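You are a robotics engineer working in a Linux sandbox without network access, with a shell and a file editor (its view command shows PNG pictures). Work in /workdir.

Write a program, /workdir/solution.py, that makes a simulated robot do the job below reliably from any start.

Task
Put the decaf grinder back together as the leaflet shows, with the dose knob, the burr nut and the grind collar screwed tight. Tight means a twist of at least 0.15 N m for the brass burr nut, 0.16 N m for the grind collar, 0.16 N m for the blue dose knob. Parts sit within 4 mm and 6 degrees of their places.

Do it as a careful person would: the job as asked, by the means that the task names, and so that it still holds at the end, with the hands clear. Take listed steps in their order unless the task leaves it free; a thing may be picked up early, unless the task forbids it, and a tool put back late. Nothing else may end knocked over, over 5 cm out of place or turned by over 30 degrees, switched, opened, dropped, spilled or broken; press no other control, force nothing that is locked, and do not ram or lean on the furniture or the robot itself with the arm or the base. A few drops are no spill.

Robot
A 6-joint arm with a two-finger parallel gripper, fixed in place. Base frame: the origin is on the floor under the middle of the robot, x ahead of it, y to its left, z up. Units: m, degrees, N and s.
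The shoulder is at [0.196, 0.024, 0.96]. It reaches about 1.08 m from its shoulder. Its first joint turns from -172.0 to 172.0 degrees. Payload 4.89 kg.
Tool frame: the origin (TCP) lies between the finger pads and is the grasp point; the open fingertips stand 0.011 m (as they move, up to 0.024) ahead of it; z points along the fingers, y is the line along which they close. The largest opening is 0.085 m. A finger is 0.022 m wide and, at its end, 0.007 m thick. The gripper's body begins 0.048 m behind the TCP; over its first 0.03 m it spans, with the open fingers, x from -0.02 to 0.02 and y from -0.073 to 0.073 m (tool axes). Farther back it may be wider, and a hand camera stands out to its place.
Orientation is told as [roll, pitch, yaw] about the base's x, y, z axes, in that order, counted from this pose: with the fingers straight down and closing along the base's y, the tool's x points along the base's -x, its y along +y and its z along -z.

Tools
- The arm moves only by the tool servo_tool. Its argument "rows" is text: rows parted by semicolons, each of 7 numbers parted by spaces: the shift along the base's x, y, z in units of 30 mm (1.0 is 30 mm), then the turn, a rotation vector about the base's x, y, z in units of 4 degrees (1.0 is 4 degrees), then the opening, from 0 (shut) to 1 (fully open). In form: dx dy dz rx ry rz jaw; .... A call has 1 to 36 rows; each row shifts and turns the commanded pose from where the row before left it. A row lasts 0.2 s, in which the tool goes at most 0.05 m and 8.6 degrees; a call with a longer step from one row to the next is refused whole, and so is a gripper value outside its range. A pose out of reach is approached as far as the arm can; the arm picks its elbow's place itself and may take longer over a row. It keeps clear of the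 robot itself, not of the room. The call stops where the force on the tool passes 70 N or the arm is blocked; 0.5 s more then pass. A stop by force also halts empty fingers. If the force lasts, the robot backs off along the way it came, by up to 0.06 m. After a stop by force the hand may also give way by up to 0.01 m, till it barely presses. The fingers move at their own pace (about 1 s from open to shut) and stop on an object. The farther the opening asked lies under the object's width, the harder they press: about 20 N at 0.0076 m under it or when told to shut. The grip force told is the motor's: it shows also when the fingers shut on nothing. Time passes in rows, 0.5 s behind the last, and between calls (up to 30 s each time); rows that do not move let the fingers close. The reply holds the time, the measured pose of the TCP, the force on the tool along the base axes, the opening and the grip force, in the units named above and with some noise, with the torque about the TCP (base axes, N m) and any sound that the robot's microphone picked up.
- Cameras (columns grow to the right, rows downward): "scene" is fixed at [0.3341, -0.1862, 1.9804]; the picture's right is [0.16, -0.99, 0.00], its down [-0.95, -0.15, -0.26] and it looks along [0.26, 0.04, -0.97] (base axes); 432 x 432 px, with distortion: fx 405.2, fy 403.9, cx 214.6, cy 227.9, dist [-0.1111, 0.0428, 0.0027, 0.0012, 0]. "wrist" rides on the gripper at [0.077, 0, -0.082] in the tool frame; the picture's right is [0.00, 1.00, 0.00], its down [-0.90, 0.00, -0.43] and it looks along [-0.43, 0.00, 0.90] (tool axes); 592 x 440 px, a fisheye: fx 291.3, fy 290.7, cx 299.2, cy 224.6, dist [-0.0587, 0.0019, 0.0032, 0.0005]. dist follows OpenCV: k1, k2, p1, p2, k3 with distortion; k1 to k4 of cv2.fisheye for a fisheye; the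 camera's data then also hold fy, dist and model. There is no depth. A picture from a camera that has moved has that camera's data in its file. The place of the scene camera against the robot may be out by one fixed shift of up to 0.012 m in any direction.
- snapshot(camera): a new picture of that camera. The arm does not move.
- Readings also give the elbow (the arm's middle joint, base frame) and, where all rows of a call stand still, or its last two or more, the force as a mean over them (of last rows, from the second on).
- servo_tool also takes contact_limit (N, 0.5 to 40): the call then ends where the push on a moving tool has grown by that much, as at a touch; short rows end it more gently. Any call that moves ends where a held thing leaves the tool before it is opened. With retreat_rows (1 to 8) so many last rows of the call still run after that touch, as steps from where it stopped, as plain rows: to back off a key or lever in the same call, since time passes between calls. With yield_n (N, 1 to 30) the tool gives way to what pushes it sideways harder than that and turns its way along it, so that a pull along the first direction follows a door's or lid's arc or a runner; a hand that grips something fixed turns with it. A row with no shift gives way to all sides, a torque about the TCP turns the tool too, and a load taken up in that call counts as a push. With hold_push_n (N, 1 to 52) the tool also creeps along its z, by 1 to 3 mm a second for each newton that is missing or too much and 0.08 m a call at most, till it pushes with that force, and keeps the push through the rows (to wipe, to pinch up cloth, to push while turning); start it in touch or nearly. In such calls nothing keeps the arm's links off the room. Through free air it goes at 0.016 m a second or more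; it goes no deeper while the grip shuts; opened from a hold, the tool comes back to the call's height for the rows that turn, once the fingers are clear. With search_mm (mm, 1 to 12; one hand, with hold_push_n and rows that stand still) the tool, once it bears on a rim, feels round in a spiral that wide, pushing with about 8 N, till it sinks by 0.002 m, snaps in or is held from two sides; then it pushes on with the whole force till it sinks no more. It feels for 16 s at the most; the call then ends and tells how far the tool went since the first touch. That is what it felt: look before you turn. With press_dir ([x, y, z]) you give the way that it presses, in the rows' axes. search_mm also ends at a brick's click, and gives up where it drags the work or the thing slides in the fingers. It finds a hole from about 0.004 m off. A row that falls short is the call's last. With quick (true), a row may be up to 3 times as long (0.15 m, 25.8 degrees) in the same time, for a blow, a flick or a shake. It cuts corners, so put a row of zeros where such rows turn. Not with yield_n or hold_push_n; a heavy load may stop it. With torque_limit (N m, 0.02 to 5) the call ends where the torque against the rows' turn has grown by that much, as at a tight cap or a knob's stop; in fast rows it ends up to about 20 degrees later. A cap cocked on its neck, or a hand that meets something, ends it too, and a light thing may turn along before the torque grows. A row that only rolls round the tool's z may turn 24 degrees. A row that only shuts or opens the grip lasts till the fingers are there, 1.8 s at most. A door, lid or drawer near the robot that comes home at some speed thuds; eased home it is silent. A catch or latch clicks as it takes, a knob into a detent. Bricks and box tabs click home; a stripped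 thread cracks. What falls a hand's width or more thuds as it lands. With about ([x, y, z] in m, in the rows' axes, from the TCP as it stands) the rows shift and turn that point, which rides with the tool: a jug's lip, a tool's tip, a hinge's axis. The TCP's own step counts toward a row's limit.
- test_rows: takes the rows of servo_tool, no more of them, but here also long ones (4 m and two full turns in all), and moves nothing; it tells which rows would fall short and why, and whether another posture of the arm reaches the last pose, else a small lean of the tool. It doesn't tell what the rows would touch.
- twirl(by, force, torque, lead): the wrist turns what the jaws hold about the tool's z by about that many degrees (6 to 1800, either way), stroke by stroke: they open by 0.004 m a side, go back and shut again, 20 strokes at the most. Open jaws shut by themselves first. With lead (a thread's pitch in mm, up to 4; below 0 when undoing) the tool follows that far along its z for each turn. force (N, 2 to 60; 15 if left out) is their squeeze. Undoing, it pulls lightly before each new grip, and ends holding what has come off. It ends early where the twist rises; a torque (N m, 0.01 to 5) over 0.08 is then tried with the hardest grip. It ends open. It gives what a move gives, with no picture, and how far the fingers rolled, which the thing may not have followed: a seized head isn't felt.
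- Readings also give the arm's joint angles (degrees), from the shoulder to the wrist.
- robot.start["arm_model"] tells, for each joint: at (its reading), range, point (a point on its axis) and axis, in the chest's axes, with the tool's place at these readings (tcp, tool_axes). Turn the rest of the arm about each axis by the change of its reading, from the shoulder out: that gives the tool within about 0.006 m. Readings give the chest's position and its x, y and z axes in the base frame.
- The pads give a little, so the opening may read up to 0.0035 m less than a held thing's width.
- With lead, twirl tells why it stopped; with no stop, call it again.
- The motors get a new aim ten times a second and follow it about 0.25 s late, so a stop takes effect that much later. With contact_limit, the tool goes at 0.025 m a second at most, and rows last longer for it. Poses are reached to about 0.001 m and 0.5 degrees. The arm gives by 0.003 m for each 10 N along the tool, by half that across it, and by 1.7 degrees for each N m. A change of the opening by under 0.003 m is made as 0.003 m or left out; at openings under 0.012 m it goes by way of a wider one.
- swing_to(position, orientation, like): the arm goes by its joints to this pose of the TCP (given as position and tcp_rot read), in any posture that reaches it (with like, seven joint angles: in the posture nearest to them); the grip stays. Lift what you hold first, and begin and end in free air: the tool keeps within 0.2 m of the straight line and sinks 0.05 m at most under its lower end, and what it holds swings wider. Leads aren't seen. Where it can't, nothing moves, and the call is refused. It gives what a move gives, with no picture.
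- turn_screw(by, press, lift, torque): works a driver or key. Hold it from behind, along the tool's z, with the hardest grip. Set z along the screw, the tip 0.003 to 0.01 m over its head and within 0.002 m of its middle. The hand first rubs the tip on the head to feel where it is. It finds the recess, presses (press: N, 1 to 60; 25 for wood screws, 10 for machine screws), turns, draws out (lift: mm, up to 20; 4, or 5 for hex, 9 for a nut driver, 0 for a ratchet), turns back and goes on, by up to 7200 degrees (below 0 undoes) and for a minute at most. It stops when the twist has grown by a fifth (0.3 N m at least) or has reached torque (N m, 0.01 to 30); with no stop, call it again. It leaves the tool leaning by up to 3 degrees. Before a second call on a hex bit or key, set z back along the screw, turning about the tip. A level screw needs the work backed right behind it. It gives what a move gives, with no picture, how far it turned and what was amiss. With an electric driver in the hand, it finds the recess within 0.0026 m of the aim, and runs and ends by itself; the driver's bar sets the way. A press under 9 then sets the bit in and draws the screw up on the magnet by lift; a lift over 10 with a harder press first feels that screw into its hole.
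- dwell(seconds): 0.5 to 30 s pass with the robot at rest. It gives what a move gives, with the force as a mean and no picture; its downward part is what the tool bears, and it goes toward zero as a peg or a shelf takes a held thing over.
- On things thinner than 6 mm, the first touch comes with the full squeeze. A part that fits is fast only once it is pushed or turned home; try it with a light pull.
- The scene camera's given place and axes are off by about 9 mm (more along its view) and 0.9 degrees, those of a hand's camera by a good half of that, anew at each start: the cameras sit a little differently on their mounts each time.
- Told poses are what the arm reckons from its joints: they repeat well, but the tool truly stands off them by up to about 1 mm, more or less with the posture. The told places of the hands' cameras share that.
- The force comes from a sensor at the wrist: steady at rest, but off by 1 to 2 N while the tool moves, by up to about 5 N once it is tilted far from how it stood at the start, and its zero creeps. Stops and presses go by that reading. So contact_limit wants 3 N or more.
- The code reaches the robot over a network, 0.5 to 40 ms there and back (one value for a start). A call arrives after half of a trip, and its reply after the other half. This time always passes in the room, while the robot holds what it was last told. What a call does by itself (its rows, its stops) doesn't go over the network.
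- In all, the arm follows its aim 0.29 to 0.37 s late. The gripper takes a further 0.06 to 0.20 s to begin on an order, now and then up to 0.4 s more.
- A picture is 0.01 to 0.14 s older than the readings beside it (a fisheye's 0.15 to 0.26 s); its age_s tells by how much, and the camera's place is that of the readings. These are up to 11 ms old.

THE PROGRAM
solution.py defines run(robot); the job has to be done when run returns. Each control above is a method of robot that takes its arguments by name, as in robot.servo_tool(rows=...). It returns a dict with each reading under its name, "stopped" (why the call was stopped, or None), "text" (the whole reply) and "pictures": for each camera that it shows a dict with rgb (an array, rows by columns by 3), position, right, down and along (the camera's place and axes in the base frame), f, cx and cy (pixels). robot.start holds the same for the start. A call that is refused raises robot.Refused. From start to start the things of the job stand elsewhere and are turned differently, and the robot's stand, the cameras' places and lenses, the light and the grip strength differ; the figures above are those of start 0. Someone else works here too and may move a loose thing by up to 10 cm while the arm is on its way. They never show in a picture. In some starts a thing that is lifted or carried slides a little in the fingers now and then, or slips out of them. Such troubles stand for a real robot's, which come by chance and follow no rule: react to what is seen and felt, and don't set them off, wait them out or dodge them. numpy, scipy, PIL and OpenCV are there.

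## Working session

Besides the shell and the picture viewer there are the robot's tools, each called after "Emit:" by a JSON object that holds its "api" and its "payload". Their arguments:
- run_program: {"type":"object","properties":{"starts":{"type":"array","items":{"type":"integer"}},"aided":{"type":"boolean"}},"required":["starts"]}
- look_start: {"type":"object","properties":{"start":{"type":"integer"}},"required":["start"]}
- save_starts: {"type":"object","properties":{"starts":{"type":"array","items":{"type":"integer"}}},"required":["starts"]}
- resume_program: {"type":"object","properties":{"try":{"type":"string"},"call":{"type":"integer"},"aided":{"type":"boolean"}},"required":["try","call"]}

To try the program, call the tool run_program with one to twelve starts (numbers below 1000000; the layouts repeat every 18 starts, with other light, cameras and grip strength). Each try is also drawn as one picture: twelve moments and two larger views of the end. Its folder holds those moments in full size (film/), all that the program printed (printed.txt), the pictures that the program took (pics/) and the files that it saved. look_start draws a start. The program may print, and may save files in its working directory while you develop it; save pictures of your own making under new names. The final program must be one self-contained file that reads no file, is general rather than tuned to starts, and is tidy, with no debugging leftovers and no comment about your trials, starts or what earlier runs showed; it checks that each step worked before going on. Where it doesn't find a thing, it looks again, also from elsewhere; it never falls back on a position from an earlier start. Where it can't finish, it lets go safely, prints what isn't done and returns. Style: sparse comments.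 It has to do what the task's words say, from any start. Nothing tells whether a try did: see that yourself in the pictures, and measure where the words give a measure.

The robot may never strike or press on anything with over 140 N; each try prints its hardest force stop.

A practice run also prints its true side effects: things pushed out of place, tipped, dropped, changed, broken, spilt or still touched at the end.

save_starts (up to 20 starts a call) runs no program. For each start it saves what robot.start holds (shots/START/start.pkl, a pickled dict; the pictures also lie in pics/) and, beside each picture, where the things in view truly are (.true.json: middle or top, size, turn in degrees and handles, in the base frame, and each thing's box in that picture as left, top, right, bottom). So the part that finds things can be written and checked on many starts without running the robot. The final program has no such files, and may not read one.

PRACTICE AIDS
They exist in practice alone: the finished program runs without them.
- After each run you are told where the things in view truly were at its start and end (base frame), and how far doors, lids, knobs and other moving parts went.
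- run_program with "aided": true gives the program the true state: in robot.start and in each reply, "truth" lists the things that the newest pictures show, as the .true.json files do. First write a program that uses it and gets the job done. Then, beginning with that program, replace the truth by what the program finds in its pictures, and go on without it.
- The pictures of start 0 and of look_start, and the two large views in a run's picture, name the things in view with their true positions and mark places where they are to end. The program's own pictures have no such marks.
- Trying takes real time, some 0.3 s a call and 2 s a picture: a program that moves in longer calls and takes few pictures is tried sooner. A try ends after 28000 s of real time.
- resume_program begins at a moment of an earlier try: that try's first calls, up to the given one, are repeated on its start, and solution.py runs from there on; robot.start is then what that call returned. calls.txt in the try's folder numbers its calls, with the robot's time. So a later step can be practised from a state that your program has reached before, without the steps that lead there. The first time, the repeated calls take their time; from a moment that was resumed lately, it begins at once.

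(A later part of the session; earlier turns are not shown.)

```bash
cd /workdir && ls runs keep && cp -r runs/023_* keep/ 2>/dev/null; du -sh keep; df -h /workdir | tail -1; wc -l src/*.py
```

```text
keep:
020_start88
020_start89
020_start90
020_start91
020_start92
020_start93
020_start94
020_start95
020_start96
020_start97
020_start98
020_start99
021_start100
021_start101
021_start102
021_start103
021_start104
021_start105
021_start106
021_start107
021_start108
021_start109
022_start110
022_start111
022_start112
022_start113
022_start114
022_start115

runs:
002_start1
003_start0
004_start0
005_start0
006_start0
007_start1
007_start15
007_start6
008_start0
008_start2
008_start3
008_start4
008_start5
008_start7
008_start8
008_start9
009_start15
009_start2
009_start7
009_start9
010_start0
010_start1
010_start10
010_start12
010_start3
010_start6
010_start8
010_start9
011_start20
011_start22
011_start23
011_start26
011_start27
011_start30
011_start31
011_start32
012_start38
012_start40
012_start41
012_start43
012_start47
012_start49
012_start51
012_start52
013_start38
013_start41
013_start43
013_start49
013_start51
013_start52
013_start55
013_start62
014_start49
015_start64
015_start65
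015_start66
015_start67
015_start68
015_start69
015_start70
015_start71
015_start72
015_start73
015_start75
015_start78
016_start69
017_start75
018_start74
018_start76
018_start77
018_start79
018_start80
018_start81
018_start82
018_start83
018_start84
018_start85
018_start86
018_start87
019_start83
020_start88
020_start89
020_start90
020_start91
020_start92
020_start93
020_start94
020_start95
020_start96
020_start97
020_start98
020_start99
021_start100
021_start101
021_start102
021_start103
021_start104
021_start105
021_start106
021_start107
021_start108
021_start109
022_start110
022_start111
022_start112
022_start113
022_start114
022_start115
023_start116
023_start117
023_start118
023_start119
023_start120
023_start121
023_start122
023_start123
2.0G	keep
/dev/vda        252G  6.7G   75G   9% /
   109 src/10_base.py
   189 src/20_shapes.py
    45 src/25_parts.py
   185 src/30_view.py
    49 src/40_grinder.py
   141 src/45_find.py
   312 src/47_scene.py
    73 src/50_arm.py
    80 src/55_hand.py
   116 src/58_grip.py
   297 src/60_plan.py
   294 src/70_work.py
   252 src/80_job.py
    12 src/90_run.py
  2154 total
```

```bash
cd /workdir && cat src/80_job.py
```

```text
class Step:
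    """A step of the leaflet, in mm: the part, its seat and yaw in the grinder's frame, how far above the seat it meets
    its guide, how far above it may be let go, the part that it is centred on, and the turns and pitch of its thread."""

    def __init__(self, name, seat, entry, yaw=0.0, slack=3.0, on=None, turns=0, pitch=0.0):
        self.name, self.kind, self.on = name, kind_of(name), on
        self.seat, self.entry, self.yaw, self.slack = vec(*seat) * MM, entry * MM, yaw, slack * MM
        self.turns, self.pitch, self.thread = turns, pitch, turns * pitch * MM


STEPS = [
    Step('pan', (-119, 0, 18), 4, slack=5),
    Step('star', (-120, 0, 95), 52, yaw=90),
    Step('sweeper', (-120, 0, 121), 26),
    Step('knob', (-120, 0, 137), 10, turns=6, pitch=1.25),
    Step('ring', (-120, 0, 95), 56),
    Step('doser lid', (-120, 0, 151.3), 5, on='ring'),
    Step('burr', (0, 0, 170.3), 37),
    Step('nut', (0, 0, 196), 11, turns=6, pitch=1.25),
    *[Step(f'spring {k + 1}', (*post[:2] / MM, 187.5), 23, slack=9) for k, post in enumerate(POSTS)],
    Step('carrier', (0, 0, 183.5), 27),
    Step('collar', (0, 0, 178), 60, turns=3, pitch=2.2),
    Step('pin', (0, -69, 150), 22),
    Step('hopper', (0, 0, 224), 13),
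    Step('guard', (0, 0, 253), 72, on='hopper'),
    Step('hopper lid', (0, 0, 318.5), 5, on='hopper'),
]
HOVER = 14 * MM
TWISTS = (0.24, 0.24, 0.24, 0.22, 0.2, 0.2, 0.19, 0.18, 0.17)
ATTEMPTS = 10


class Job(Worker):
    """Works through the leaflet."""

    def seat(self, step, yaw=0.0):
        seat = self.scene.frame * Pose(step.seat, spin(UP, step.yaw + yaw))
        return Pose((*self.scene.things[step.on].pose.p[:2], seat.p[2]), seat.R) if step.on else seat

    def paths(self, step):
        """The ways, each with its cost, by which a part may come to its seat."""
        if step.kind == 'pan':
            short = self.seat(step) * Pose((-3.5 * MM, 0, 0))
            over = lifted(short, 12 * MM)
            entries = [(abs(a) / 30, over * Pose(toward(a + 180) * 0.109)) for a in range(-90, 91, 30)]
            return [(cost, [lifted(entry, 0.02), entry, over, short]) for cost, entry in entries]
        seats = [self.seat(step, yaw) for yaw in range(0, 360, PERIODS.get(step.kind, 15))]
        return [(drop / 2, [lifted(seat, step.entry + HOVER), lifted(seat, drop * MM + step.thread)])
                for seat in seats for drop in ((0, 4, 8) if step.kind == 'spring' else (0,))]

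    def over_seat(self, step, pose):
        offset = pose.p - self.seat(step).p
        return norm(offset[:2]) < (60 if step.kind == 'pan' else 15) * MM and offset[2] > -8 * MM

    def make_room(self, name, views, moved):
        """Brings a part, or a neighbour that was not moved yet, to a roomier spot; false if none can be."""
        if self.move_aside(name, views):
            return True
        for other in self.scene.neighbours(name, 0.07):
            if other not in moved and self.move_aside(other, self.inspect(other)):
                moved.append(other)
                return True
        moved.append(name)
        return moved.count(name) < 5 and self.rake(name)

    def fetch(self, step):
        """Takes up a part so that it can go to its seat, and returns the path there."""
        name, moved = step.name, []
        for _ in range(8):
            views = self.inspect(name)
            choice = self.planner.plan_fitting(name, self.paths(step), self.hand.pose, square=bool(step.turns))
            if choice:
                self.pick(choice[0], views)
                return choice[1]
            if not self.make_room(name, views, moved):
                self.disbelieve(name)
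                break
        raise Trouble('it cannot be gripped where it seems to be')

    def caught(self, step):
        """Whether the load is held by its thread against a light pull."""
        return bool(step.turns and self.hand.shift(16 * MM * UP, step=2 * MM, contact_limit=11) and self.gripping)

    def insert(self, step, path):
        """Takes the load along its path and down onto its seat or thread; feels for the way in if it stands proud."""
        hand, goal = self.hand, path[-1]
        if not self.over_seat(step, self.held):
            self.travel(self.holding_at(path[0]))
            self.check_load()
            hand.move(*map(self.holding_at, path[1:-1] or path[:1]), step=0.02, rest=1)
        elif self.caught(step):
            return
        for reach in (4, 7):
            self.align(path[-2], (0.6 if self.load.shape.radius > 0.05 else 0.35) * MM)
            self.lower(goal)
            self.note('lowered', step.name, height=self.held.p[2] - goal.p[2], pose=self.held)
            if self.held.p[2] - goal.p[2] > (1.5 if step.turns else 2.5) * MM:
                hand.send([STILL] * 2, hold_push_n=8, search_mm=reach, press_dir=[0, 0, -1])
                self.check_grip()
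                self.note('searched', step.name, height=self.held.p[2] - goal.p[2], pose=self.held)
            miss = self.held.p - goal.p
            if miss[2] < step.slack and norm(miss[:2]) < 5 * MM or self.caught(step):
                return
            hand.shift((path[-2].p[2] - self.held.p[2]) * UP, step=0.01, rest=3)
            self.check_grip()
            self.check_load()
        hand.move(*map(self.holding_at, path[-2::-1]), step=0.02)
        raise Trouble('it does not go down on its seat')

    def slide_home(self, step):
        """Slides the load forward until it meets its stop."""
        seat = self.seat(step)
        for _ in range(3):
            short = (seat.p - self.held.p) @ seat.R[:, 0]
            met = self.hand.shift((short + 6 * MM) * seat.R[:, 0], step=1.5 * MM, contact_limit=4)
            self.check_grip()
            self.note('slid', step.name, met=met, pose=self.held)
            if not met:
                break
            if norm((seat.p - self.held.p)[:2]) < 4 * MM:
                return self.hand.shift(-1 * MM * seat.R[:, 0], rest=2)
        raise Trouble('it does not meet its stop')

    def reach_down(self, height):
        """Lowers the opened fingers to their hold on a load that stands at a height, if they are too high for it."""
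        hand, hold = self.hand, self.load.hold
        excess = hand.pose.p[2] - tip_reach(hold.width) - (height + hold.anchor[2] - hold.depth)
        if excess > 2.5 * MM:
            hand.set_gap(max(hold.free, hand.gap))
            hand.shift((1 * MM - excess) * UP, step=2 * MM, rest=2, contact_limit=5)

    def screw(self, step):
        """Screws the load down until the twist rises, asking for less, though still enough, while the fingers slip.

        A part that binds too soon is undone.
        """
        hand, due, turned, binds = self.hand, step.turns * 360, 0.0, 0
        hand.send([STILL] * 3, hold_push_n=4)
        self.check_grip()
        for torque in TWISTS:
            ahead = max(due - turned, 0)
            self.reach_down(self.seat(step).p[2] + step.thread * ahead / due)
            rolled, why = hand.twirl(by=min(ahead + 400, 1800), force=20 if ahead > 720 else 40, torque=torque,
                                     lead=step.pitch if ahead else 0.1)
            turned += abs(rolled)
            self.note('twirled', step.name, rolled=rolled, why=why, pose=self.held)
            if hand.gap < self.load.hold.least:
                self.release(self.held, loose=True)
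                self.disbelieve(step.name)
                raise Trouble('it fell off its thread')
            if 'rose to the torque' in why:
                if turned > due - 400:
                    return
                binds += 1
                if binds == 3:
                    break
        if turned < due - 400:
            hand.twirl(by=-min(turned + 540, 1800), force=40, lead=-step.pitch)
        hand.set_gap(0)
        if self.caught(step):
            self.release(self.seat(step), loose=False)
            raise GiveUp(f'the {step.name} is on its thread but not surely tight')
        raise Trouble('it does not take on its thread')

    def at_home(self, step, seat, pose):
        turn = wrap(pose.yaw - seat.yaw, PERIODS.get(step.kind, 1))
        middle = SHAPES[step.kind].middle
        return norm(pose(middle) - seat(middle)) < step.slack and abs(turn) < 4.5

    def seen_at(self, step, seat, views):
        """The part's pose if some pictures show it at about its seat."""
        shape = SHAPES[step.kind]
        for view in views:
            self.scene.unmask(view, step.name, Thing(step.kind, seat))
        if step.kind == 'spring':
            score = match_outline(shape, [seat], views, reach=3 * MM)[0]
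            self.note('seen', step.name, score=score, pose=seat, old=seat)
            return seat if score > (0.62 if len(views) == 1 else 0.45) else None
        pose = refine(shape, seat, views)
        score, seated = (likeness(shape, k, views, TRUST) for k in (pose, seat))
        self.note('seen', step.name, score=score, there=seated, pose=pose, old=seat)
        if max(score, seated) < 0.27:
            return None
        return pose if self.at_home(step, seat, pose) or score > 1.15 * seated else seat

    def confirm(self, step, seat):
        """Looks whether a part that was felt to be home has stayed there."""
        things, name = self.scene.things, step.name
        placed, pose = things[name], self.seen_at(step, seat, [self.look()])
        if not (pose and self.at_home(step, seat, pose)):
            pose = self.seen_at(step, seat, self.views_of(placed, 3))
        if pose is None:
            self.scene.forget(name)
            if self.locate(name, everywhere=False) and not self.at_home(step, seat, things[name].pose):
                raise Trouble('it has not stayed on its seat')
            things[name] = placed
        elif self.at_home(step, seat, pose):
            placed.pose = pose
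        elif not step.turns:
            things[name] = Thing(step.kind, pose, perched=True)
            raise Trouble('it sits off its place')

    def recover(self, step):
        """Frees the hand after trouble."""
        if self.gripping:
            self.put_aside()
        elif self.load:
            self.note_loss(step)
        else:
            self.withdraw(self.hand.span)

    def note_loss(self, step):
        lost, load, self.load = self.held, self.load, None
        self.scene.last_seen[load.name] = lost.p
        if load.name == step.name and self.over_seat(step, lost):
            below = Pose((*lost.p[:2], self.seat(step).p[2] + step.thread), spin(UP, lost.yaw))
            self.scene.things[step.name] = Thing(step.kind, below, perched=True)
        self.withdraw(load.hold.free)
        if load.name != step.name:
            self.inspect(load.name)

    def fit(self, step):
        """Does a step, starting it anew where it goes wrong."""
        self.planner = Planner(self.scene)
        for attempt in range(ATTEMPTS):
            try:
                if attempt:
                    self.recover(step)
                path = self.fetch(step)
                self.insert(step, path)
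                if step.turns:
                    self.screw(step)
                elif step.kind == 'pan':
                    self.slide_home(step)
                seat = Pose(self.seat(step).p, path[-1].R)
                self.release(seat, loose=False)
                return self.confirm(step, seat)
            except (Trouble, self.hand.robot.Refused) as trouble:
                print(f'{step.name}: {trouble}')
        raise GiveUp(f'the {step.name} could not be fitted')

    def stand_clear(self):
        """Puts down what the hand still holds and takes the hand away from the grinder."""
        with contextlib.suppress(Trouble, GiveUp):
            if self.gripping:
                self.put_aside()
        if self.gripping:
            self.hand.shift(-0.3 * UP, step=5 * MM, contact_limit=4)
            self.release(self.held, loose=True)
        self.load = None
        with contextlib.suppress(Trouble):
            self.travel(within_reach(self.scene.frame * Pose((-0.2, -0.15, 0.42), tool_axes(0))))
```

```bash
cd /workdir && cat src/70_work.py
```

```text
TABLE_GUESS = 0.74
CARRY_STEP = 0.024
TALLEST_PART = 0.1
OVERVIEW = np.array([(-0.17, 0.13), (-0.17, 0.38), (0.05, 0.38), (0.05, 0.13),
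                     (0.05, -0.13), (0.05, -0.38), (-0.17, -0.38), (-0.17, -0.13)])
SHIFTS = ((0, 0), (-0.04, 0.04))


def plainly_seen(thing):
    if thing.kind == 'spring':
        return thing.score > (0.66 if thing.perched else 0.76)
    return thing.score > (0.38 if thing.perched else 0.3)


class Seeker:
    """Takes the hand around and finds things with its camera."""

    def __init__(self, robot):
        self.hand = Hand(robot)
        self.scene = self.planner = self.load = None
        self.grip_gap = 0.0

    def note(self, *words, **values):
        pass

    def look(self):
        view = self.hand.look()
        view.find_white(self.scene.tabletop)
        return view

    @property
    def gripping(self):
        return bool(self.load) and self.hand.gap > self.grip_gap - 2.5 * MM

    def check_grip(self):
        if self.load and not self.gripping:
            raise Trouble('it slipped out of the fingers')

    def travel(self, goal):
        """Takes the hand to a pose; warily where it comes down among things that may have been moved."""
        route = self.planner.route(self.hand.pose, goal, self.hand.span, self.load)
        among = goal.p[2] - self.planner.gaps(goal, self.hand.span, load=self.load)[1] + TALLEST_PART
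        stopped = self.hand.move(*route, step=CARRY_STEP if self.load else 0.048, wary_below=among)
        self.check_grip()
        if stopped or norm(self.hand.pose.p - goal.p) > 8 * MM:
            raise Trouble('the hand did not get where it was sent')

    def look_from(self, pose):
        self.travel(pose)
        return self.look()

    def register(self):
        """Finds the grinder, and with it the camera's error on its mount; returns the pictures taken."""
        for y, yaw in ((-0.12, 0), (-0.4, -30), (0.15, 10), (-0.25, 20)):
            self.hand.move(Pose((0.62, y, 1.2), tool_axes(yaw)))
            views = [self.hand.look()]
            grinder = find_grinder(views[0], TABLE_GUESS)
            if grinder is None:
                continue
            for x, z, turn, lean in ((-60, 300, 90, 0), (-60, 300, 0, 0), (-60, 300, -90, 0), (-130, 260, 0, 20)):
                self.hand.move(within_reach(grinder * Pose(vec(x, 0, z) * MM, tool_axes(turn, lean))))
                views.append(self.hand.look())
            grinder, mount, share = calibrate(views, grinder)
            if share > 0.5:
                self.hand.mount, self.scene = mount, Scene(grinder)
                self.planner = Planner(self.scene)
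                for view in views:
                    view.camera = view.told * mount
                    view.find_white(self.scene.tabletop)
                return views[1:]
        raise GiveUp('the grinder was not found')

    def views_over(self, spots, height):
        """Pictures from above some spots, given in the grinder's frame."""
        views, gap = [], self.hand.span
        for x, y in spots:
            poses = (self.scene.frame * Pose((x, y, z), tool_axes(0)) for z in np.arange(height, 0.5, 0.04))
            pose = next((k for k in map(within_reach, poses) if self.planner.clear([k], gap, None, 20 * MM)), None)
            if pose:
                views.append(self.look_from(pose))
        return views

    def views_around(self, p):
        return self.views_over(self.scene.frame.inv()(p)[:2] + [(-0.03, -0.09), (0.11, 0), (-0.03, 0.09)], 0.22)

    def views_of(self, thing, count):
        return [self.look_from(pose) for pose in self.planner.vantages(thing, self.hand.span, count)]

    def survey(self, names):
        views = self.register()
        for shift in SHIFTS:
            if any(name not in self.scene.things for name in names):
                views += self.views_over(OVERVIEW + shift, 0.28)
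                self.scene.find(names, views)

    def sight(self, name, views):
        """The thing as some pictures show it near its known pose; its score is no better than the newest allows."""
        thing = self.scene.things[name]
        for view in views:
            self.scene.unmask(view, name)
        found = self.scene.examine(thing, views if thing.perched or thing.kind == 'spring' else views[-1:], TRUST)
        newest = self.scene.rate(found, views[-1])
        self.note('sight', name, score=found.score, newest=newest, pose=found.pose, old=thing.pose, up=found.perched)
        found.pose, found.score = found.like(thing.pose), min(found.score, 1.5 * newest)
        return found

    def candidates(self, name, everywhere):
        """Likely finds for a thing: where it was, around there, all over the table, and where it was disbelieved."""
        scene, views = self.scene, []
        doubted = [thing for thing in scene.phantoms if thing.kind == kind_of(name)]
        if name in scene.things:
            yield scene.forget(name)
        near = scene.last_seen.get(name, self.hand.pose.p)
        for shift in (None, *SHIFTS) if everywhere else (None,):
            views += self.views_over(OVERVIEW + shift, 0.28) if shift else self.views_around(near)
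            for _ in range(3):
                thing = scene.find_lost(name, views, TABLE if shift else scene.patch_around(near))
                self.note('search', name, found=thing and (thing.score, thing.pose.p, thing.pose.tilt, thing.perched))
                if thing is None:
                    break
                thing.perched = True
                yield thing
                scene.phantoms.append(thing)
            if shift == SHIFTS[0]:
                yield from sorted(doubted, key=lambda thing: -thing.score)[:1]

    def locate(self, name, everywhere=True):
        """Looks closely at the places where a thing may be, until one shows it; returns those pictures, or None.

        If no place on the whole table shows it plainly, the best of them will do.
        """
        things, faint = self.scene.things, []
        for thing in self.candidates(name, everywhere):
            things[name] = thing
            views = self.views_of(thing, 3 if thing.perched or thing.kind == 'spring' else 1)
            things[name] = self.sight(name, views)
            if plainly_seen(things[name]):
                return views
            faint.append(things.pop(name))
        self.scene.phantoms.clear()
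        best = max(faint, key=lambda thing: thing.score, default=None)
        if everywhere and best and best.score > (0.4 if best.kind == 'spring' else 0.2):
            things[name] = best
            return self.views_of(best, 1)
        return None

    def inspect(self, name):
        """Finds a thing, and those of its neighbours that have been moved; returns close pictures of it."""
        things = self.scene.things
        views = self.locate(name)
        if views is None:
            raise GiveUp(f'the {name} was not found')
        nearby = self.scene.neighbours(name, 0.18)
        for other, old in [(other, things[other]) for other in nearby if self.scene.has_strayed(other, views[-1:])]:
            self.locate(other, everywhere=False)
            things.setdefault(other, old)
        return views


class Worker(Seeker):
    """Picks loose things up and sets them down."""

    @property
    def held(self):
        """Where the load is."""
        return self.hand.pose * self.load.pose

    def holding_at(self, pose):
        """The tool's pose that puts the load at a pose."""
        return pose * self.load.pose.inv()

    def approach(self, grip, views):
        """Brings the open fingers over a thing and takes a last look; returns the tool's pose for the grip."""
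        hand, name, hold = self.hand, grip.load.name, grip.load.hold
        thing = self.scene.things[name]
        thing.pose = planned = grip.tool * grip.load.pose
        rise = thing.corners[:, 2].max() + 18 * MM - grip.tool(vec(0, 0, tip_reach(hold.width)))[2]
        distance = rise / -grip.tool.axis[2]
        hand.jaw = grip.opening / FULL_GAP
        found = self.sight(name, [*views, self.look_from(within_reach(backed(grip.tool, distance)))])
        if found.score < 0.4 * thing.score:
            self.planner.fumbled.append(grip)
            raise Trouble('it is not where it was')
        self.scene.things[name] = found
        if norm(found.pose(hold.anchor) - planned(hold.anchor)) > 6 * MM or found.pose.axis @ planned.axis < 0.96:
            found.perched = True
            raise Trouble('it does not lie as it did')
        tool = found.pose * grip.load.pose.inv()
        hand.settle(backed(tool, distance), vec(0, 0, 0.02), tolerance=0.7 * MM)
        return tool

    def pick(self, grip, views):
        hand, name, hold = self.hand, grip.load.name, grip.load.hold
        tool = self.approach(grip, views)
        if hand.shift(tool.axis * ((tool.p - hand.pose.p) @ tool.axis), step=5 * MM, rest=1, contact_limit=5):
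            if norm(hand.pose.p - tool.p) > 4 * MM:
                self.fumble(grip, 'the fingers met something on their way')
            hand.shift(-(tip_advance(grip.opening) + 0.8 * MM) * tool.axis)
        hand.set_gap(0)
        if not hold.least < hand.gap < hold.most:
            hand.set_gap(max(grip.opening, hand.gap + 10 * MM))
            self.fumble(grip, 'the fingers missed it')
        view = self.look()
        self.scene.unmask(view, name)
        thing, across = self.scene.things.pop(name), tool.R[:, 1]
        pose = thing.pose.moved(across * ((view.tool.p - tool.p) @ across))
        if thing.kind != 'spring':
            pose = refine(thing.shape, pose, [view], (4, 3, 2, 1.5))
        self.note('gripped', name, pose=pose, tool=view.tool)
        self.load, self.grip_gap = Load(name, view.tool.inv() * pose, hold), hand.gap

    def fumble(self, grip, why):
        """Notes a failed grip; after a few in one place, the thing is not believed to be there."""
        self.planner.fumbled.append(grip)
        if sum(norm(other.tool.p - grip.tool.p) < 0.03 for other in self.planner.fumbled) % 3 == 0:
            self.disbelieve(grip.load.name)
        raise Trouble(why)

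    def disbelieve(self, name):
        self.scene.phantoms.append(self.scene.forget(name))

    def check_load(self):
        """Looks whether the load has slid in the fingers."""
        load = self.load
        if load.kind != 'spring':
            view = self.look()
            pivot = view.tool(vec(0, 0, tip_reach(self.grip_gap) - 7 * MM))
            pose = sag(load.shape, view.tool * load.pose, view, pivot, view.tool.R[:, 1], load.kind in PERIODS)
            self.note('hover', load.kind, pose=pose, old=view.tool * load.pose)
            load.pose = view.tool.inv() * pose

    def align(self, pose, tolerance):
        self.check_grip()
        self.hand.settle(self.holding_at(pose), self.load.pose.p, tolerance)
        self.check_grip()

    def lower(self, goal):
        """Lowers the load until it touches, at most to a little under a pose."""
        self.hand.shift((goal.p[2] - self.held.p[2] - 5 * MM) * UP, step=5 * MM, contact_limit=4)
        self.check_grip()

    def set_down(self, path):
        try:
            self.travel(self.holding_at(path[0]))
        except Trouble:
            self.planner.taken.append(path[0](self.load.shape.middle))
            raise
        self.check_load()
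        self.align(path[0], 1 * MM)
        self.lower(path[-1])
        self.release(lifted(path[-1], self.scene.table - Thing(self.load.kind, path[-1]).bottom), loose=True)

    def put_aside(self):
        """Sets the load down on a free spot."""
        for paths in self.planner.detours(self.load.name, Thing(self.load.kind, self.held)):
            path = self.planner.best_path(self.load, self.hand.pose, paths, math.inf, {})[1]
            if path:
                return self.set_down(path)
        raise GiveUp(f'there is no room to put the {self.load.name} down')

    def move_aside(self, name, views):
        """Takes a thing to a free spot; false if it cannot be gripped."""
        choice = self.planner.plan_detour(name, self.hand.pose)
        if choice:
            self.pick(choice[0], views)
            self.set_down(choice[1])
        return bool(choice)

    def rake(self, name):
        """Draws a thing into the open under the fingertips; false if they cannot get at it."""
        hand, choice = self.hand, name in self.scene.things and self.planner.plan_rake(name, self.hand.pose)
        if choice:
            touch, pull = choice
            hand.set_gap(0)
            self.travel(lifted(touch.tool, 8 * MM))
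            hand.settle(lifted(touch.tool, 8 * MM), vec(0, 0, 0.02), tolerance=0.7 * MM)
            hand.shift(-14 * MM * UP, step=2 * MM, contact_limit=3)
            if hand.pose.p[2] < touch.tool.p[2] + 5 * MM:
                hand.shift(-2 * MM * UP, rest=1)
                hand.shift(pull, step=4 * MM, contact_limit=12)
            hand.shift(10 * MM * UP, rest=2)
            self.note('raked', name, pose=touch.tool)
            self.planner.fumbled.append(touch)
            self.scene.forget(name)
        return bool(choice)

    def release(self, pose, loose):
        load, self.load = self.load, None
        self.scene.things[load.name] = Thing(load.kind, pose, loose)
        self.withdraw(load.hold.free)

    def withdraw(self, gap):
        self.hand.set_gap(gap)
        self.hand.move(within_reach(backed(self.hand.pose, 0.05)), step=0.02)
```

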